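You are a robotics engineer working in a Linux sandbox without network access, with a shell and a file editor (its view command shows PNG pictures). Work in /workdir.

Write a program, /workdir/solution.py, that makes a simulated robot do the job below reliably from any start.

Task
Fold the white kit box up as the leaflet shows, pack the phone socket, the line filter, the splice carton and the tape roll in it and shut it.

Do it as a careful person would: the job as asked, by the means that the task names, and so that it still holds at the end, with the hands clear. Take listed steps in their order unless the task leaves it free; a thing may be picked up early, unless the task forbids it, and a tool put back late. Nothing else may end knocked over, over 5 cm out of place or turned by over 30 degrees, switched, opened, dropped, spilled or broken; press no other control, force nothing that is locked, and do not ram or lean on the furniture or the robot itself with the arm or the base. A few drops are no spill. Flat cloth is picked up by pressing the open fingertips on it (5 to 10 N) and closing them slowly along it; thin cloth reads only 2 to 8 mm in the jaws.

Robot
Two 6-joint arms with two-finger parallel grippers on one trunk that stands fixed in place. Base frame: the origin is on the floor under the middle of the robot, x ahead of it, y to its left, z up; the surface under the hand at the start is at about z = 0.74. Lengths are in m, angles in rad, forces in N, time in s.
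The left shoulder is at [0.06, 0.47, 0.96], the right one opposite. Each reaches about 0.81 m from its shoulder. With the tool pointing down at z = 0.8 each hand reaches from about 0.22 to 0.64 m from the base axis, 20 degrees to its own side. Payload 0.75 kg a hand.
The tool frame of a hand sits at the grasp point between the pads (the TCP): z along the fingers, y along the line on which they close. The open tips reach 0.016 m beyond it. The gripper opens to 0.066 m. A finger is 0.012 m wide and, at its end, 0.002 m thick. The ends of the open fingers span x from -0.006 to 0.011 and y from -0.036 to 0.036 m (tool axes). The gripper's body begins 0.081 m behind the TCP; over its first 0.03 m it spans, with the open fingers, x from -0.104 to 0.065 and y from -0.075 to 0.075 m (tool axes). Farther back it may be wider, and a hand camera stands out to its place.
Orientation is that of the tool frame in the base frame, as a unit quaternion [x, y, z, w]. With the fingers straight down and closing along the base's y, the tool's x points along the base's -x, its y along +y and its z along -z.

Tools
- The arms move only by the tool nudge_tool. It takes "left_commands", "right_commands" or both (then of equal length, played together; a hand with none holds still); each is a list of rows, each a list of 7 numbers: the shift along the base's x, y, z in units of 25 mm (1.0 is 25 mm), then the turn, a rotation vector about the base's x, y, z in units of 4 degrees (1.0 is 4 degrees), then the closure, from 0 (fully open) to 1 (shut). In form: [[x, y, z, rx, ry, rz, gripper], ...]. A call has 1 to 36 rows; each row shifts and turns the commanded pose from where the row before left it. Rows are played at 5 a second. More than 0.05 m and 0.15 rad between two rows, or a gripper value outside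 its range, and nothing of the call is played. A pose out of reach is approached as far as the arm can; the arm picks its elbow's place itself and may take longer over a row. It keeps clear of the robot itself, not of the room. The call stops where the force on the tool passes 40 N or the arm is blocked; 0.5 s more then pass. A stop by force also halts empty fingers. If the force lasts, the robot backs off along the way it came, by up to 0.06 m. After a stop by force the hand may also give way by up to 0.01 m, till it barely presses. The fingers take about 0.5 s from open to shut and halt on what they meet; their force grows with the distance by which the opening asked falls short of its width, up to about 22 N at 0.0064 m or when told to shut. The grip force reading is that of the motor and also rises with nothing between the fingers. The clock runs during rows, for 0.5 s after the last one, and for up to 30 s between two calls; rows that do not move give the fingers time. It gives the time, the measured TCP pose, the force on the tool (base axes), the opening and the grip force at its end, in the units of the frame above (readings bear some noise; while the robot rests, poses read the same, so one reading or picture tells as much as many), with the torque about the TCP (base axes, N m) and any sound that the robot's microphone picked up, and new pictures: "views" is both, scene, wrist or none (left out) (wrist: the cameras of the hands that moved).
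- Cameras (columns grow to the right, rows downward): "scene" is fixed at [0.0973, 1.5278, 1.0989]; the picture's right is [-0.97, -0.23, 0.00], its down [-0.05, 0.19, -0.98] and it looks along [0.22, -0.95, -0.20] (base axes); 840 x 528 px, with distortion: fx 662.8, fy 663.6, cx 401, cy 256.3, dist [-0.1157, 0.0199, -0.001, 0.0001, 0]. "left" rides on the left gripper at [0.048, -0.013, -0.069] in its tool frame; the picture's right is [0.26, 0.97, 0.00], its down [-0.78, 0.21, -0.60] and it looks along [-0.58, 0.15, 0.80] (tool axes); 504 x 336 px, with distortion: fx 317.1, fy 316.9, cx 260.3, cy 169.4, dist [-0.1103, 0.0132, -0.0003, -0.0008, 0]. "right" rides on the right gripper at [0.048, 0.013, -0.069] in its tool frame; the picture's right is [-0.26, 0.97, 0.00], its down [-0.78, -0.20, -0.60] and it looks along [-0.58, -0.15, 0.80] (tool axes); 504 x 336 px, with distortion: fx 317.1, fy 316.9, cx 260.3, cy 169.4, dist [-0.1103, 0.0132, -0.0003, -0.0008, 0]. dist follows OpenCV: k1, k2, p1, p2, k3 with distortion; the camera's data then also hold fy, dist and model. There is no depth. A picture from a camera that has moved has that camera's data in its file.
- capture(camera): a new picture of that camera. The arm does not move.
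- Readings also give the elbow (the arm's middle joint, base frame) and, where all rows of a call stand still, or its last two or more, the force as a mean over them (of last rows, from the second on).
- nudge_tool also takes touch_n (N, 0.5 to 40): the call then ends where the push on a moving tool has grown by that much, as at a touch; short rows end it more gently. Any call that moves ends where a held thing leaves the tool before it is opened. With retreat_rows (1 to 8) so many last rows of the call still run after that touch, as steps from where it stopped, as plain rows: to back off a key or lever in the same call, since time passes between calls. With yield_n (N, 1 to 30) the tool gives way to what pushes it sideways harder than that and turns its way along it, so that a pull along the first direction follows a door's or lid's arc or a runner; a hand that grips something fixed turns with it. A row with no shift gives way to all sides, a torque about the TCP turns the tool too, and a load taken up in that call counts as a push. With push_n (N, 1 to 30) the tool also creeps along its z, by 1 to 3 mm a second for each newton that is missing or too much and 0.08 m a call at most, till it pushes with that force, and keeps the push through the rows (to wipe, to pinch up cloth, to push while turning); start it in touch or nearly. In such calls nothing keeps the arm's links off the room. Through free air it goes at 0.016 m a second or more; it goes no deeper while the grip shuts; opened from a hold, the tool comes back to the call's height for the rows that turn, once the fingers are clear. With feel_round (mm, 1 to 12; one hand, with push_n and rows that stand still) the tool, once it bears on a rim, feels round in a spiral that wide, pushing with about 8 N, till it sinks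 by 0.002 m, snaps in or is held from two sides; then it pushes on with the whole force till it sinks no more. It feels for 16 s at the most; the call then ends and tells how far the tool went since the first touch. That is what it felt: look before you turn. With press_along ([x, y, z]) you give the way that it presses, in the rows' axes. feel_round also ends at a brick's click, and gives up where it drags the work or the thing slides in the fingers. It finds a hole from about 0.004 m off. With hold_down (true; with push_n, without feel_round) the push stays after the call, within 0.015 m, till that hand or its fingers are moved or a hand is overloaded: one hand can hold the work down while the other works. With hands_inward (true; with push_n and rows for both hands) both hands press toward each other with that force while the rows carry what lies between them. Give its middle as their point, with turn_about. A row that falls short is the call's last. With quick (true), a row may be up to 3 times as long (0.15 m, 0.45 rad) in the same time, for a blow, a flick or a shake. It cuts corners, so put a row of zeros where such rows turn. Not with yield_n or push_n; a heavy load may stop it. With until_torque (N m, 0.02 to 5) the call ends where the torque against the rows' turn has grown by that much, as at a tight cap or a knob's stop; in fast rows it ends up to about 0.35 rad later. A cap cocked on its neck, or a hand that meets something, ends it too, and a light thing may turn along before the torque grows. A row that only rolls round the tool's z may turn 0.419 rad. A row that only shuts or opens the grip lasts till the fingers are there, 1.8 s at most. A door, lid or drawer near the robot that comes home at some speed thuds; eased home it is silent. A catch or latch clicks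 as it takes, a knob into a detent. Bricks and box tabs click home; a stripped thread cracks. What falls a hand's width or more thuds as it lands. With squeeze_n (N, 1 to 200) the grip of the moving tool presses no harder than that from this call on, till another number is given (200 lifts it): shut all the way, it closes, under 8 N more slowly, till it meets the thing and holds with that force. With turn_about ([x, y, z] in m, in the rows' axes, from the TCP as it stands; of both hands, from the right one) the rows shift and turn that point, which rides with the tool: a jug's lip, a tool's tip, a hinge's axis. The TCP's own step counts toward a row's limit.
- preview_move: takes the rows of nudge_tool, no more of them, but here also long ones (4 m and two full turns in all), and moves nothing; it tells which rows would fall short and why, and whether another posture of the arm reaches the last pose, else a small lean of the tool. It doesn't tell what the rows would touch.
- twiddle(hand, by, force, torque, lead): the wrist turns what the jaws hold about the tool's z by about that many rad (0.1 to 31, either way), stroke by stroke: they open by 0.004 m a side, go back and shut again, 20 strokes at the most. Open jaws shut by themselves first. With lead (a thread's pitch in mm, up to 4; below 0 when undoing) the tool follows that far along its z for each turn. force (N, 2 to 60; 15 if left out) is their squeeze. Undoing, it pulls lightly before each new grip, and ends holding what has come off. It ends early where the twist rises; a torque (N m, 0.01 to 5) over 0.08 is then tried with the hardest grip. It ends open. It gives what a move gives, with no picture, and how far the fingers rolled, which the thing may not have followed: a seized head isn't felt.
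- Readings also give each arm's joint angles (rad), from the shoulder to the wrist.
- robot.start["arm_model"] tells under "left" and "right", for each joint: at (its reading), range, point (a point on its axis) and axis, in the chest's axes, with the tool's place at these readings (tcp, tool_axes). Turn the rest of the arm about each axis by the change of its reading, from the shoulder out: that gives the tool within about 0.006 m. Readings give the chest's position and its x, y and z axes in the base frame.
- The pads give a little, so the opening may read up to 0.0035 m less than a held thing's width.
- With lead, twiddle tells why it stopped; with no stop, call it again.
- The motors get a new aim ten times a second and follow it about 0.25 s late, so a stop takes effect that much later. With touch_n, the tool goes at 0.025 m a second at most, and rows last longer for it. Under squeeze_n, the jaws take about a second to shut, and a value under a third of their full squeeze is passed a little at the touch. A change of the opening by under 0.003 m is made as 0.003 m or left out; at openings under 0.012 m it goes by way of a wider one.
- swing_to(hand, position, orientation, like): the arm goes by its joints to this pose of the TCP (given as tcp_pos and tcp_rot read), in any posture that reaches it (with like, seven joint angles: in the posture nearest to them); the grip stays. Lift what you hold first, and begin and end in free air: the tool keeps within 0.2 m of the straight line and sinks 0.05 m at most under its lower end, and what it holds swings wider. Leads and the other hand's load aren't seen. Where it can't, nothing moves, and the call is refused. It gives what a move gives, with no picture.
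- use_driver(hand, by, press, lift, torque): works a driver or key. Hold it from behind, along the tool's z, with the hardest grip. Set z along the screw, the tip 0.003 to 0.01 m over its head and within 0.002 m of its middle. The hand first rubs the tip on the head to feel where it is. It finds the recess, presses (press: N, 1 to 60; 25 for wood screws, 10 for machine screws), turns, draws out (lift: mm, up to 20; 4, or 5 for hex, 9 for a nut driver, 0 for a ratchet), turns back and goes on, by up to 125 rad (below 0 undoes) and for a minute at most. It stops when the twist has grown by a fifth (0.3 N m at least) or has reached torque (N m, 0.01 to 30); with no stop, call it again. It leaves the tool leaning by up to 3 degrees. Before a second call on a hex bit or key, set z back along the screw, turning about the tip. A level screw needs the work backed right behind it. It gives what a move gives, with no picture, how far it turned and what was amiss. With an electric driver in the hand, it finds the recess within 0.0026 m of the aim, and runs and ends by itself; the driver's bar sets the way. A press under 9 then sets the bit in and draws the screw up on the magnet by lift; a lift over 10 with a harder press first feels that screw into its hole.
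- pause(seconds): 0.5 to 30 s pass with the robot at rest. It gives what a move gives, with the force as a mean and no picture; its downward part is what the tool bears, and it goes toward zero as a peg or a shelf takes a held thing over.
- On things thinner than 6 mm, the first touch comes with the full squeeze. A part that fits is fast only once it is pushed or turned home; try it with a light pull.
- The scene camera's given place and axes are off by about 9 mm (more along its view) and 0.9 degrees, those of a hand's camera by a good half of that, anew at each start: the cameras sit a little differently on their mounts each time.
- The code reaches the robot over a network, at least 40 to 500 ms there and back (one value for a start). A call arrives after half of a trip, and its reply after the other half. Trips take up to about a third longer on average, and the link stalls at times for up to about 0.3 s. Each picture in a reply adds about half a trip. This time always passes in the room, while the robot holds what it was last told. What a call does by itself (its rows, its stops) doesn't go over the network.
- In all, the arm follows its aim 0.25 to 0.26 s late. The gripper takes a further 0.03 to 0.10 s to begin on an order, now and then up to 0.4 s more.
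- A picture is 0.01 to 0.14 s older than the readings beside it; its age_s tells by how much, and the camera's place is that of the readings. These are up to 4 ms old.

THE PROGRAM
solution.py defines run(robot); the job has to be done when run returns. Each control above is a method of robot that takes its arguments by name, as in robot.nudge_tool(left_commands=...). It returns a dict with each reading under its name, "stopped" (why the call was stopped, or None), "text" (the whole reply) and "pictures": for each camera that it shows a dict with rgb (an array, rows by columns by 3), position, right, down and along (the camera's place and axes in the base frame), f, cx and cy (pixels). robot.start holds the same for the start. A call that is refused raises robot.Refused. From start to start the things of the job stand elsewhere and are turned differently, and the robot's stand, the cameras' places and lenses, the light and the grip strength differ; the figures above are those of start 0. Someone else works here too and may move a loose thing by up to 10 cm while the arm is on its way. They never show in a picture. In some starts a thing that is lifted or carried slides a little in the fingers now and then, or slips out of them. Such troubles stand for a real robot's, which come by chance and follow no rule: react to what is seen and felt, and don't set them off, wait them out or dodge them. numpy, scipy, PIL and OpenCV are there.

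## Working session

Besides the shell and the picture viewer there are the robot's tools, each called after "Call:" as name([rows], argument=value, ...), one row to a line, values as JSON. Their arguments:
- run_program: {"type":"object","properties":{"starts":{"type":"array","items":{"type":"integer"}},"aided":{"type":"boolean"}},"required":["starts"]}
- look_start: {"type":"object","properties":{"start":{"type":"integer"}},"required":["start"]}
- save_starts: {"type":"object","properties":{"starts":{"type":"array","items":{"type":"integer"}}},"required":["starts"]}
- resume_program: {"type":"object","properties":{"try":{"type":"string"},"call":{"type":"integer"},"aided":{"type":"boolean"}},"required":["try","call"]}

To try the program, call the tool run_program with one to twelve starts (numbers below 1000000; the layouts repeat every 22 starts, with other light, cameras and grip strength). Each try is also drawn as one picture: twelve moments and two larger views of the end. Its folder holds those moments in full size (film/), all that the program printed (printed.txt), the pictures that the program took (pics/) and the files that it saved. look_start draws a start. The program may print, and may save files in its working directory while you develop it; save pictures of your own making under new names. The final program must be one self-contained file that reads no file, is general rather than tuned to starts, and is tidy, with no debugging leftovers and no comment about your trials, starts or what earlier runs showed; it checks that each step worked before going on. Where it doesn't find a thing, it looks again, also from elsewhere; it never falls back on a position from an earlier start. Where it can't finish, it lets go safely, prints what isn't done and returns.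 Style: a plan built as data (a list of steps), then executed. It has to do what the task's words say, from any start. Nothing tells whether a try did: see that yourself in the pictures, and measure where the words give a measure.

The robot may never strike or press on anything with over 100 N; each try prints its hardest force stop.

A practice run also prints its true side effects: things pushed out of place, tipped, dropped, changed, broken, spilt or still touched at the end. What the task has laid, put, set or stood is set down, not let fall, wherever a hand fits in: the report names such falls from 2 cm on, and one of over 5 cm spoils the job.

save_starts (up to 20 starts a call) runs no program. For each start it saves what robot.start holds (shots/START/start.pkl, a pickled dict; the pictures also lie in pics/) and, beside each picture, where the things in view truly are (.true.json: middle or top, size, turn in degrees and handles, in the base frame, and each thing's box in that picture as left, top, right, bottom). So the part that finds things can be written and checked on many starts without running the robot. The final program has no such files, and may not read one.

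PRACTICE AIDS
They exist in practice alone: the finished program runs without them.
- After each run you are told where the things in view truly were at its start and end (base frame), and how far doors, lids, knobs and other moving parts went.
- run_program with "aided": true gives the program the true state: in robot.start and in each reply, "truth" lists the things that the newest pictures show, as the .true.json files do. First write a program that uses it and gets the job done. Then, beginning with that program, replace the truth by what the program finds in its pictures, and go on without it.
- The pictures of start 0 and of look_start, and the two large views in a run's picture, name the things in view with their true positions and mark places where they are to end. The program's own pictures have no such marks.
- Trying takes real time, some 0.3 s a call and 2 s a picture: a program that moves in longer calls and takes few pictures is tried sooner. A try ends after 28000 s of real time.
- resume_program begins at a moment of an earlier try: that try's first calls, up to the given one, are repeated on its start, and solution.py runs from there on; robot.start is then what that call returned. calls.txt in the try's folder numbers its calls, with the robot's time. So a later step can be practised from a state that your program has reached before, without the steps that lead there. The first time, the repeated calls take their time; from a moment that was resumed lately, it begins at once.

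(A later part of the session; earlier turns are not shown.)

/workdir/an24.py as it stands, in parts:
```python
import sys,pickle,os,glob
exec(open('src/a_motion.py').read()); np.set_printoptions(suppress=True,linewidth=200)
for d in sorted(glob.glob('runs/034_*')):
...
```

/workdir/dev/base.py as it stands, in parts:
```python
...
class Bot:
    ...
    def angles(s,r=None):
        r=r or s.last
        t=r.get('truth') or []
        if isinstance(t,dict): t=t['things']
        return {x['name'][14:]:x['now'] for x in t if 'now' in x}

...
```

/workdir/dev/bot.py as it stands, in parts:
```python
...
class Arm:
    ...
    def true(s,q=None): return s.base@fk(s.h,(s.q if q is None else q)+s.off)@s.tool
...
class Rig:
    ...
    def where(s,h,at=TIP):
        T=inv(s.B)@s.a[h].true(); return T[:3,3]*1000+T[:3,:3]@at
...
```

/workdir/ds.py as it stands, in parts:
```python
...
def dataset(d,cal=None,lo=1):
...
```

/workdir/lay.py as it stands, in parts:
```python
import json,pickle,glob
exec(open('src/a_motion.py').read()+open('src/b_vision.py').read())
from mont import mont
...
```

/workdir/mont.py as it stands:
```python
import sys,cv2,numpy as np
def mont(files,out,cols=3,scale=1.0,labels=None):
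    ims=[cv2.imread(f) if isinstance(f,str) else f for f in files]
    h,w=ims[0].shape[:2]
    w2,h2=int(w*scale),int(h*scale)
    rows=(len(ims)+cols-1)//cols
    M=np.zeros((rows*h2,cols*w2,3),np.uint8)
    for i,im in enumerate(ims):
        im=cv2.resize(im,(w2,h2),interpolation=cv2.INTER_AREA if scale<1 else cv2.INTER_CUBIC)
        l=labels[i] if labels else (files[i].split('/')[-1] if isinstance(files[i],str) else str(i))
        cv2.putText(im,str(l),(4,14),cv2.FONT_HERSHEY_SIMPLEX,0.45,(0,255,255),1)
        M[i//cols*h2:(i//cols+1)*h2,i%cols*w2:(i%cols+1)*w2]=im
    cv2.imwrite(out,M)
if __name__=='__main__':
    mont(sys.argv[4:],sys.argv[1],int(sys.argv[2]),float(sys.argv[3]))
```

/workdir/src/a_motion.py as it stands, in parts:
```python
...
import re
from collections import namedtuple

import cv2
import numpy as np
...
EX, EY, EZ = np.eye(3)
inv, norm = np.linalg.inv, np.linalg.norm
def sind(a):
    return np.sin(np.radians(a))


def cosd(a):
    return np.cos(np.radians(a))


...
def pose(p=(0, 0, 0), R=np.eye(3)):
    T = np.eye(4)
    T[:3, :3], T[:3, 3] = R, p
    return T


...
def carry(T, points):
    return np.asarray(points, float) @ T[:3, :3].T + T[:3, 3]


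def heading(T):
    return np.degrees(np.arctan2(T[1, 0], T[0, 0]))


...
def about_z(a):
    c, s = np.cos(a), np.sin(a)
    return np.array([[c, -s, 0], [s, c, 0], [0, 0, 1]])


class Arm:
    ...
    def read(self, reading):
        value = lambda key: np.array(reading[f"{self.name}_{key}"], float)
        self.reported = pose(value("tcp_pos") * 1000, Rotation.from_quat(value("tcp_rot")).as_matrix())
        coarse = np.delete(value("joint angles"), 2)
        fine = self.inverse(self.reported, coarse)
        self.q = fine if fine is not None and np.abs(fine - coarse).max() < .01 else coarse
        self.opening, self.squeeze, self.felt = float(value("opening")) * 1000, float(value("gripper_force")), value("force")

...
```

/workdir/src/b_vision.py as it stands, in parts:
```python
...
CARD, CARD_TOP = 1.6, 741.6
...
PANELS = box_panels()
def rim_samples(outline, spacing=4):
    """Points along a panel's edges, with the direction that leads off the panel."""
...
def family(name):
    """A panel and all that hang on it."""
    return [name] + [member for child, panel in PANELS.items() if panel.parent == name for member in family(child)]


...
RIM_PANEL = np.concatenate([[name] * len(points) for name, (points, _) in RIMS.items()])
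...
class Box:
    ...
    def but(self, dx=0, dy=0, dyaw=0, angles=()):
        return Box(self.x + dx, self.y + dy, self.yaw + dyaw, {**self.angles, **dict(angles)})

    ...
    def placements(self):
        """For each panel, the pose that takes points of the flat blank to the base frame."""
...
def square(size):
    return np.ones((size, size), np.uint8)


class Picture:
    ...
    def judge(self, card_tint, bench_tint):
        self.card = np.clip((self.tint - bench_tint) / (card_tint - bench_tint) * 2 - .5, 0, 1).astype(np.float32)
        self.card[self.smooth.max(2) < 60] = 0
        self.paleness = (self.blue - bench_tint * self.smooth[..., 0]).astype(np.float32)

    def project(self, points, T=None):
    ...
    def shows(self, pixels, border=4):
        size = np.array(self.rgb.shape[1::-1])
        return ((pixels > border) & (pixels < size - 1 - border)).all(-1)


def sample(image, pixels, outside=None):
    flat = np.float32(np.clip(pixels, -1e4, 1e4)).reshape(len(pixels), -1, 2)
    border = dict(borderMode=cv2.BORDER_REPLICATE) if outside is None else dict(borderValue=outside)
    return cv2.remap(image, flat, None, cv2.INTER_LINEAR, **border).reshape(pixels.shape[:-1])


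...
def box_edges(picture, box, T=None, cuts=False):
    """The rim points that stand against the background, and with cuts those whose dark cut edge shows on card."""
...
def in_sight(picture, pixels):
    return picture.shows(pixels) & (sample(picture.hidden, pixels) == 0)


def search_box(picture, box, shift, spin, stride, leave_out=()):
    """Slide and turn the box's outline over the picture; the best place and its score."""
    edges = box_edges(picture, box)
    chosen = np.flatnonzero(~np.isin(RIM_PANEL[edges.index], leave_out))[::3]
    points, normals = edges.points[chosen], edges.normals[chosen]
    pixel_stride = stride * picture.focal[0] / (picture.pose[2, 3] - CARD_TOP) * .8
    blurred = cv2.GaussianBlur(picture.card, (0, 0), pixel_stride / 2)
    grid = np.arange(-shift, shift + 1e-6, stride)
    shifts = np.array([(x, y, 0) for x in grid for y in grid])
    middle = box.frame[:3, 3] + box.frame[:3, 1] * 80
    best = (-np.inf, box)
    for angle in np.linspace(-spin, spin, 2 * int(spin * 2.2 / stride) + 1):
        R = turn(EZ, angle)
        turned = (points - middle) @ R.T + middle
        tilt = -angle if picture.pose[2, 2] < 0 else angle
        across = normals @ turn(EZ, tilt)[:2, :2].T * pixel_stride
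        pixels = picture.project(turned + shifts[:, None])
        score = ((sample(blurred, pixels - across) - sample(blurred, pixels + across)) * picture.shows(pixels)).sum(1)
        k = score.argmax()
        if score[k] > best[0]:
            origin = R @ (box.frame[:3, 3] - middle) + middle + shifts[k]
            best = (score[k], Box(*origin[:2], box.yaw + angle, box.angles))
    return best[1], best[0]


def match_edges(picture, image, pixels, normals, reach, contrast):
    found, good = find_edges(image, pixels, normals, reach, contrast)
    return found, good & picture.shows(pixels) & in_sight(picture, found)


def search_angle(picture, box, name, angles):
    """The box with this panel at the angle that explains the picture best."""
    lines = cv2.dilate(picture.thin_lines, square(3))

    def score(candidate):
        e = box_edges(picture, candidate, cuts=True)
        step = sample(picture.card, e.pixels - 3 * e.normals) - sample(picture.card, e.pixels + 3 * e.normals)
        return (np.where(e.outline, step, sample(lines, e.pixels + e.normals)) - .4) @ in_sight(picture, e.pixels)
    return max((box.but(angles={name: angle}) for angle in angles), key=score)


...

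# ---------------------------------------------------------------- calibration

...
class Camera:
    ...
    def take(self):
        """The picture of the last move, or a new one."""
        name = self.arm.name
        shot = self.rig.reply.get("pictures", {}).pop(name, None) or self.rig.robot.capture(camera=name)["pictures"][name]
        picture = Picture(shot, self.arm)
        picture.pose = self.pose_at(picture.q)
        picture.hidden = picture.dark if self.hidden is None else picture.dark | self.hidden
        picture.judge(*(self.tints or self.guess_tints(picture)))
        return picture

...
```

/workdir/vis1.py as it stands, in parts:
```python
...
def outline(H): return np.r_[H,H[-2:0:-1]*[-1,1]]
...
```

View /workdir/v/a.png

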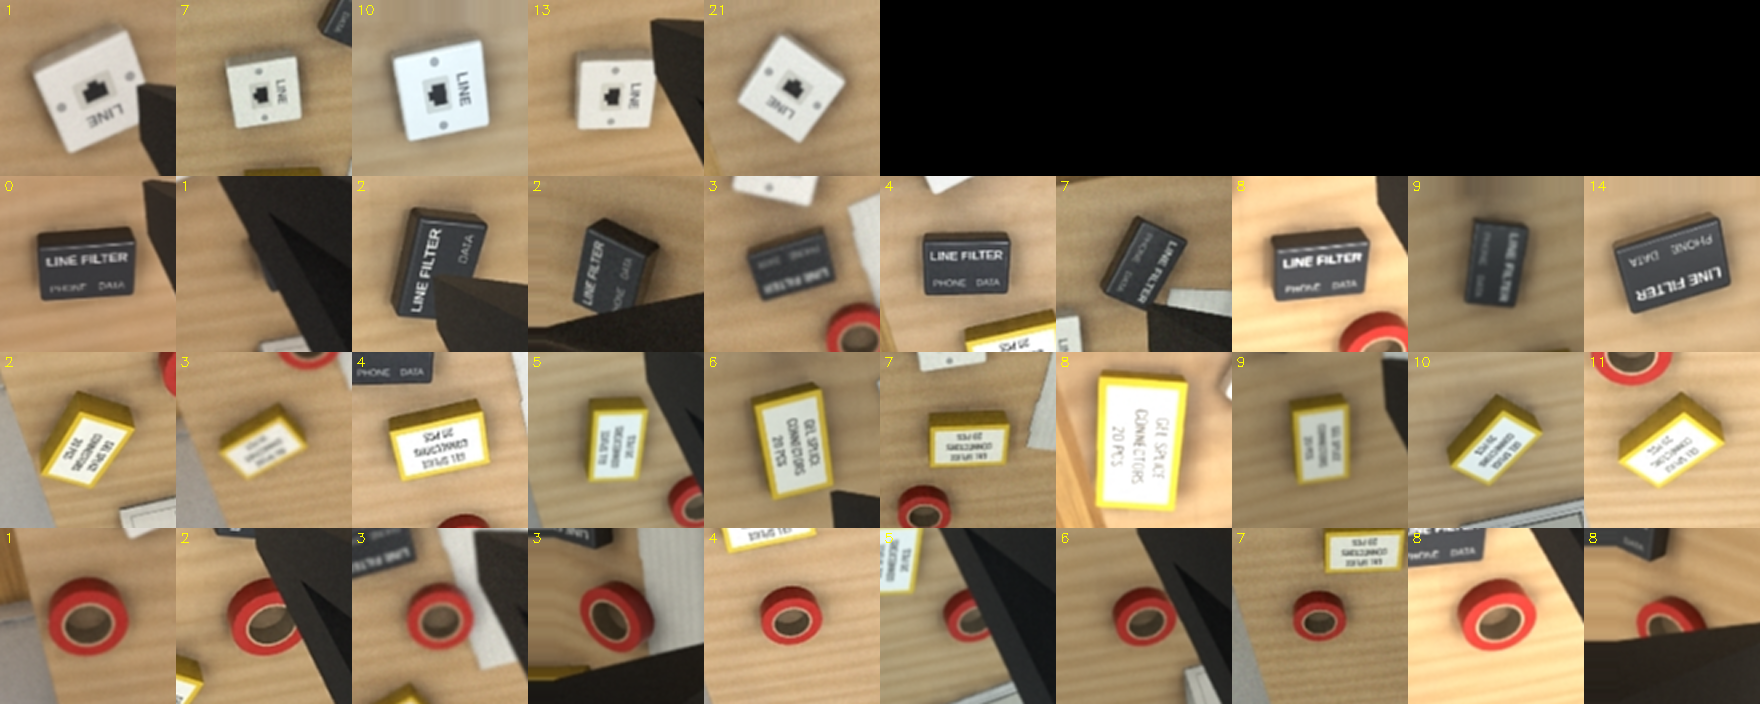

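```bash
cd /workdir && python3 - <<'E'
s=open('src/b_vision.py').read()
i=s.index('def search_angle('); j=s.index('# ---------------------------------------------------------------- calibration')
s=s[:i]+'''def search_angles(picture, box, ranges, step):
    """The box with these panels at the angles that explain the picture best."""
    lines = cv2.dilate(picture.thin_lines, square(3))

    def score(candidate):
        e = box_edges(picture, candidate, cuts=True)
        fall = sample(picture.card, e.pixels - 3 * e.normals) - sample(picture.card, e.pixels + 3 * e.normals)
        return (np.where(e.outline, fall, sample(lines, e.pixels + e.normals)) - .4) @ in_sight(picture, e.pixels)
    grid = product(*[np.arange(low, high + 1, step) for low, high in ranges.values()])
    return max((box.but(angles=zip(ranges, angles)) for angles in grid), key=score)


def fit_box(picture, box, loose):
    """Refine the box's place and angles on its edges. Returns the box, the share of edges found and the largest spread."""
    guess, eye = box, picture.pose[:3, 3]
    for reach in (6, 3.5, 2):
        edges, facing = box_edges(picture, box, cuts=True), box.placements()
        found, good = match_edges(picture, picture.blue, edges.pixels, edges.normals, reach, .07 * picture.level)
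        if good.sum() < 30:
            return box, 0, np.inf
        index, found, normals = edges.index[good], found[good], edges.normals[good]
        names = [n for n in PANELS if n in loose or guess.angles[n] and np.isin(RIM_PANEL[index], family(n)).sum() > 5]
        weights = 1 / np.r_[20, 20, 7, [15 if n in loose else 1.5 for n in names]]
        varied = lambda x: guess.but(*x[:3], {n: guess.angles[n] + d for n, d in zip(names, x[3:])})
        errors = lambda x: ((picture.project(varied(x).rim(eye, facing)[0][index]) - found) * normals).sum(1)
        x = np.r_[box.x - guess.x, box.y - guess.y, box.yaw - guess.yaw, [box.angles[n] - guess.angles[n] for n in names]]
        e, J = errors(x), np.array([errors(x + d) - errors(x - d) for d in np.eye(len(x)) / 2]).T
        fit = least_squares(lambda d: np.r_[e + J @ d, (x + d) * weights], 0 * x, lambda d: np.r_[J, np.diag(weights)],
                            loss="cauchy", f_scale=reach / 4)
        box = varied(x + fit.x)
    close = np.abs(fit.fun[:len(e)]) < 1
    spreads = np.sqrt(np.diag(inv(J[close].T @ J[close] + np.diag(weights ** 2))))
    scales = np.r_[1, 1, 3, [.3 * (n in loose) for n in names]]
    return box, close.sum() / in_sight(picture, edges.pixels).sum(), (spreads * scales).max()


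def locate_box(picture, box, loose, slack):
    """The box as the picture shows it, within this slack of where it was, or None. loose gives panels' ranges of angles."""
    unsure = [member for name in loose for member in family(name)]
    if slack > 30:
        box, slack = search_box(picture, box, slack, slack / 3.5, 10, unsure)[0], 15
    box = search_box(picture, box, slack, slack / 4.5, 3, unsure)[0]
    if loose:
        box = search_angles(picture, box, loose, 3 + 1.5 * len(loose))
    box, share, spread = fit_box(picture, box, loose)
    return box if share > .55 and spread < 2 else None


def doubt(picture, T, box, loose):
    """How uncertain the box's place and these panels' angles would be in a picture from this pose."""
    edges = box_edges(picture, box, T, cuts=True)
    seen = in_sight(picture, edges.pixels)
    index, facing = edges.index[seen], box.placements()
    variations = [box.but(1), box.but(0, 1), box.but(0, 0, .35)] + [box.but(angles={n: box.angles[n] + 2}) for n in loose]
    J = np.array([((picture.project(b.rim(T[:3, 3], facing)[0][index], T) - edges.pixels[seen]) * edges.normals[seen]).sum(1)
                  for b in variations]).T
    fixed = edges.outline[seen] & ~np.isin(RIM_PANEL[index], [member for name in loose for member in family(name)])
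    return sum(np.sqrt(np.trace(inv(K.T @ K + np.eye(K.shape[1]) / 100))) for K in (J, J[fixed, :3]))


# ---------------------------------------------------------------- the things to pack

BENCH = CARD_TOP - CARD
SIZES = {"phone socket": (55, 55, 24), "line filter": (60, 40, 22), "splice carton": (70, 45, 25), "tape roll": (54, 54, 19)}
GRID = np.stack([*np.mgrid[230:770:3, -420:930:3], np.zeros((180, 450))], -1)    # the bench, seen from above


class Item:
    """One of the things to pack, lying flat."""

    def __init__(self, name, x, y, yaw):
        self.name, self.x, self.y, self.yaw = name, x, y, yaw
        self.length, self.width, self.height = SIZES[name]
        self.round = name == "tape roll"

    @property
    def frame(self):
        return pose([self.x, self.y, BENCH], about_z(np.radians(self.yaw)))

    def rim(self):
        """Points round its foot and the directions that lead off it, in its own axes."""
        if self.round:
            outward = np.array([[cosd(a), sind(a), 0] for a in range(0, 360, 9)])
            return outward * self.width / 2, outward
        return rim_samples(np.array([[1, -1], [1, 1], [-1, 1], [-1, -1]]) * [self.length, self.width] / 2, 5)

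    def top(self):
        return carry(self.frame, self.rim()[0] + EZ * self.height)


def colour_of(picture, name):
    """How much each pixel looks like this thing, from 0 to about 1."""
    red, green, blue = cv2.split(picture.smooth + 1)
    if name == "phone socket":
        return np.float32(blue / picture.level * 3)
    likeness = {"tape roll": (red / green - 1.65) / .6,
                "splice carton": (.8 - blue / red / picture.bench_tint) / .25 * (green > .62 * red),
                "line filter": (.6 - red / picture.level) / .25}[name]
    return np.float32(np.clip(likeness, 0, 1) * (red > 25 if name != "line filter" else 1))


def likely_places(picture, name, colour, count=4):
    """The bench points over which the picture has a spot of this thing's colour and size; for the socket, its jack."""
    pixels = picture.project(GRID + EZ * (BENCH + SIZES[name][2]))
    seen = np.float32(picture.shows(pixels) & (sample(picture.fingers, pixels) == 0))
    blurred = lambda image, size: cv2.GaussianBlur(sample(image, pixels) * seen, (0, 0), size / 3)
    if name == "phone socket":
        spots = blurred(np.float32(picture.black), 4) * np.clip(blurred(picture.card * ~picture.black, 13) - .45, 0, 1) * 3
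    else:
        spots = blurred(colour, 17) - blurred(colour, 40)
    peaks = np.argwhere((spots == cv2.dilate(spots, square(13))) & (spots > .04))
    return [GRID[tuple(peak)] for peak in sorted(peaks, key=lambda peak: -spots[tuple(peak)])[:count]]


def search_item(picture, colour, item, shift, spin, steps):
    """Slide and turn a thing's outline over the picture; the best place and the mean contrast along its outline."""
    grid = np.linspace(-shift, shift, steps)
    shifts = np.array([(x, y, 0) for x in grid for y in grid])[:, None]
    rim, off_rim = item.rim()
    best, across = (-np.inf, item), max(1.8, shift / steps * 2)
    for yaw in [item.yaw] if item.round else item.yaw + np.linspace(-spin, spin, 2 * steps + 1):
        T = Item(item.name, item.x, item.y, yaw).frame
        points, outward = carry(T, rim), off_rim @ T[:3, :3].T
        side_shows = (((picture.pose[:3, 3] - points) * outward).sum(1) > 0) & (item.name != "phone socket")
        points[~side_shows, 2] += item.height
        inner, outer = (picture.project(points + shifts + outward * s) for s in (-across, across))
        seen = picture.shows(outer) & (sample(picture.fingers, outer) == 0)
        score = (np.tanh(1.5 * (sample(colour, inner) - sample(colour, outer))) * seen).mean(1)
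        k = score.argmax()
        if score[k] > best[0]:
            best = (score[k], Item(item.name, item.x + shifts[k, 0, 0], item.y + shifts[k, 0, 1], yaw))
    return best[1], best[0]


def find_item(picture, name):
    """The thing as the picture shows it, or None, and how clearly."""
    colour, found = colour_of(picture, name), [(None, 0)]
    for x, y, _ in likely_places(picture, name, colour):
        item = search_item(picture, colour, Item(name, x, y, 0), 7 if name == "phone socket" else 21, 90, 13)[0]
        found.append(search_item(picture, colour, item, 3, 6, 7))
    return max(found, key=lambda pair: pair[1])


def bare_bench(picture):
    """Where on the grid the picture shows nothing but the bench."""
    pixels = picture.project(GRID + EZ * BENCH)
    return in_sight(picture, pixels) & (np.abs(sample(picture.tint, pixels) / picture.bench_tint - 1) < .15)


'''+s[j:]
s=s.replace('''        self.paleness = (self.blue - bench_tint * self.smooth[..., 0]).astype(np.float32)
''','''        self.paleness, self.bench_tint = np.float32(self.blue - bench_tint * self.smooth[..., 0]), bench_tint
''')
s=s.replace("        picture.hidden = picture.dark if self.hidden is None else picture.dark | self.hidden\n",
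"        picture.fingers = picture.dark if self.hidden is None else self.hidden\n        picture.hidden = picture.dark | picture.fingers\n")
s=s.replace('''        score = ((sample(blurred, pixels - across) - sample(blurred, pixels + across)) * picture.shows(pixels)).sum(1)''',
'''        score = ((sample(blurred, pixels - across) - sample(blurred, pixels + across)) * in_sight(picture, pixels)).sum(1)''')
open('src/b_vision.py','w').write(s)
s=open('src/a_motion.py').read()
s=s.replace("from collections import namedtuple\n","from collections import namedtuple\nfrom itertools import product\n")
open('src/a_motion.py','w').write(s)
E
cat > an31.py <<'E'
exec(open('ds.py').read())
res={n:[] for n in SIZES}; bad=[]
for d in sys.argv[1:]:
  import json; s=int(d.split('start')[1]); T={}
  for f in glob.glob(f'shots/{s%22}/pics/*.true.json'):
        t=json.load(open(f)); t=t['things'] if isinstance(t,dict) else t; T.update({x['name']:x for x in t})
  for i,job,p,b,th in dataset(d):
    for n in SIZES:
        t=time.time(); it,sc=find_item(p,n); c=carry(job.D,np.array(T[n]['centre'])*1000); ti=Item(n,c[0],c[1],T[n]['yaw']+heading(job.D)); px=p.project(ti.top()); vis=(p.shows(px)&(sample(p.fingers,px)==0)).mean()
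        if it is None:
            if vis>.7: res[n].append(f'MISS{i}/v{vis:.1f}')
            continue
        e=np.hypot(it.x-c[0],it.y-c[1]); per=90 if n=='phone socket' else 180; ey=0 if it.round else (it.yaw-ti.yaw+per/2)%per-per/2
        if e<12: res[n].append(f'{sc:.2f}/v{vis:.1f}/e{e:.0f},{ey:.0f}')
        elif sc>.3 or vis>.7: res[n].append(f'FALSE{s}:{i}:{sc:.2f}/v{vis:.1f}@{it.x:.0f},{it.y:.0f}')
for n in res: print(n,' '.join(res[n]))
E
python3 an31.py runs/033_start4 runs/033_start9 runs/033_start14 runs/033_start6
```

```text
phone socket 0.91/v1.0/e3,-0 0.49/v0.5/e2,-2 0.66/v0.7/e2,-1 FALSE4:23:0.15/v1.0@543,751 FALSE9:13:0.25/v0.8@282,-175 0.53/v0.5/e2,4 0.97/v1.0/e2,-0 FALSE6:15:0.17/v0.8@264,371 0.46/v0.5/e3,-0
line filter 0.33/v0.4/e5,1 0.66/v1.0/e2,-0 0.78/v1.0/e2,-0 0.67/v0.9/e2,0 0.42/v0.5/e2,-1 FALSE4:22:0.37/v0.4@693,921 FALSE4:23:0.37/v0.6@701,948 0.57/v0.9/e1,-0 0.46/v0.7/e6,-2 FALSE9:11:0.31/v0.2@374,-141 FALSE9:13:0.36/v0.0@260,424 FALSE9:14:0.38/v0.0@260,126 FALSE9:16:0.33/v0.0@260,351 FALSE9:19:0.41/v0.0@261,10 FALSE9:20:0.43/v0.0@260,60 0.42/v0.5/e2,-1 0.79/v1.0/e1,-0 0.39/v0.5/e1,-2 FALSE14:4:0.40/v0.0@257,59 0.57/v0.9/e4,1 FALSE14:10:0.34/v0.0@254,106 FALSE14:11:0.34/v0.0@240,214 FALSE14:12:0.42/v0.0@270,422 FALSE14:13:0.43/v0.0@252,115 FALSE14:14:0.40/v0.0@256,80 FALSE14:15:0.35/v0.0@271,430 0.68/v1.0/e2,-0 0.67/v1.0/e1,-0 0.73/v1.0/e3,-1 FALSE14:22:0.47/v0.2@764,838 FALSE14:25:0.32/v0.0@253,-59 FALSE6:4:0.31/v0.0@638,738 FALSE6:6:0.30/v0.3@230,3 0.63/v1.0/e2,-0 FALSE6:15:0.45/v0.0@223,408 FALSE6:17:0.35/v0.0@230,334 0.72/v1.0/e1,-0 0.30/v0.4/e3,1 0.77/v0.9/e1,1 0.53/v0.7/e3,1 0.46/v0.6/e3,-3
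splice carton 0.44/v1.0/e10,1 FALSE4:13:0.43/v1.0@454,-126 FALSE4:14:0.32/v0.0@220,234 FALSE4:15:0.42/v0.6@443,-69 FALSE4:18:0.37/v0.6@442,-131 FALSE4:20:0.37/v0.7@412,-142 FALSE4:21:0.35/v1.0@441,-130 0.69/v0.8/e0,-0 FALSE9:3:0.42/v0.0@253,284 FALSE9:16:0.44/v0.0@246,522 FALSE9:21:0.32/v1.0@447,-172 0.53/v0.6/e1,2 FALSE14:4:0.31/v0.0@230,173 FALSE14:14:0.31/v0.0@210,152 FALSE14:18:0.40/v0.2@238,83 FALSE14:25:0.34/v0.0@246,-14 FALSE6:7:0.35/v0.0@212,212 FALSE6:15:0.33/v0.0@226,-11 FALSE6:17:0.36/v0.0@225,150 FALSE6:20:0.33/v0.7@466,-136 0.18/v0.3/e9,-19 FALSE6:23:0.25/v0.9@209,226 0.89/v1.0/e1,-0
tape roll 0.74/v1.0/e2,0 FALSE4:15:0.12/v0.7@552,-94 FALSE4:21:0.15/v1.0@524,-125 0.30/v1.0/e7,0 0.31/v0.5/e4,0 0.08/v0.1/e8,0 0.62/v1.0/e1,0 FALSE6:11:0.17/v1.0@606,-106 0.39/v0.6/e2,0 0.20/v0.3/e1,0 0.77/v1.0/e1,0
```

```bash
cd /workdir && ls && wc -l src/*.py && cat m.sh o.sh last.sh
```

```text
__pycache__
an1.py
an10.py
an11.py
an12.py
an13.py
an14.py
an15.py
an16.py
an2.py
an20.py
an21.py
an22.py
an23.py
an24.py
an25.py
an26.py
an27.py
an28.py
an29.py
an3.py
an30.py
an31.py
an4.py
an5.py
an6.py
an7.py
an8.py
an9.py
b.sh
cal.py
dev
ds.py
fake.py
fit1.pkl
fit_005_start14.pkl
fit_005_start20.pkl
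geo.py
last.sh
last2.sh
lay.py
m.sh
mont.py
o.sh
pics
rp.py
runs
shots
solution.py
src
start0
t1.py
t2.py
v
vis0.py
vis1.py
  329 src/a_motion.py
  537 src/b_vision.py
   60 src/c_setup.py
  152 src/d_strokes.py
  255 src/e_fold.py
    6 src/x1.py
   11 src/x2.py
   17 src/x3.py
   48 src/x4.py
   62 src/x5.py
   12 src/x6.py
   81 src/x7.py
   77 src/x8.py
   11 src/x9.py
   83 src/z_dev.py
 1741 total
cd /workdir; cat src/[a-m]_*.py src/z_dev.py "$@" > solution.py; python3 -m py_compile solution.py
# compact out.txt: sh o.sh RUN [grep -v pattern] [width]
for d in runs/$1_*; do echo "== $d"; grep -v "${2:-^zzz}" $d/out.txt | sed -e 's/ t[0-9]* / /; s/ l w/ w/; s/stopped in row/stop/; s/(left hand): the held thing left.*/held/; s/^  *//; s/  */ /g' | cut -c1-${3:-90}; done; date +%T
# usage: last.sh [cam] [cols] [scale] : print out.txt of newest run, montage of its pictures
d=$(ls -dt runs/* | head -1); echo $d; date +%T; cat $d/out.txt; tail -5 $d/printed.txt
python3 - <<P
from mont import *
import glob
f=sorted(x for x in glob.glob('$d/pics/*${1}.png') if '/000_' not in x)
if f: mont([cv2.resize(cv2.imread(x),(504,336)) for x in f],'v/a.png',${2:-4},${3:-0.8},[x.split('/')[-1] for x in f])
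P
```

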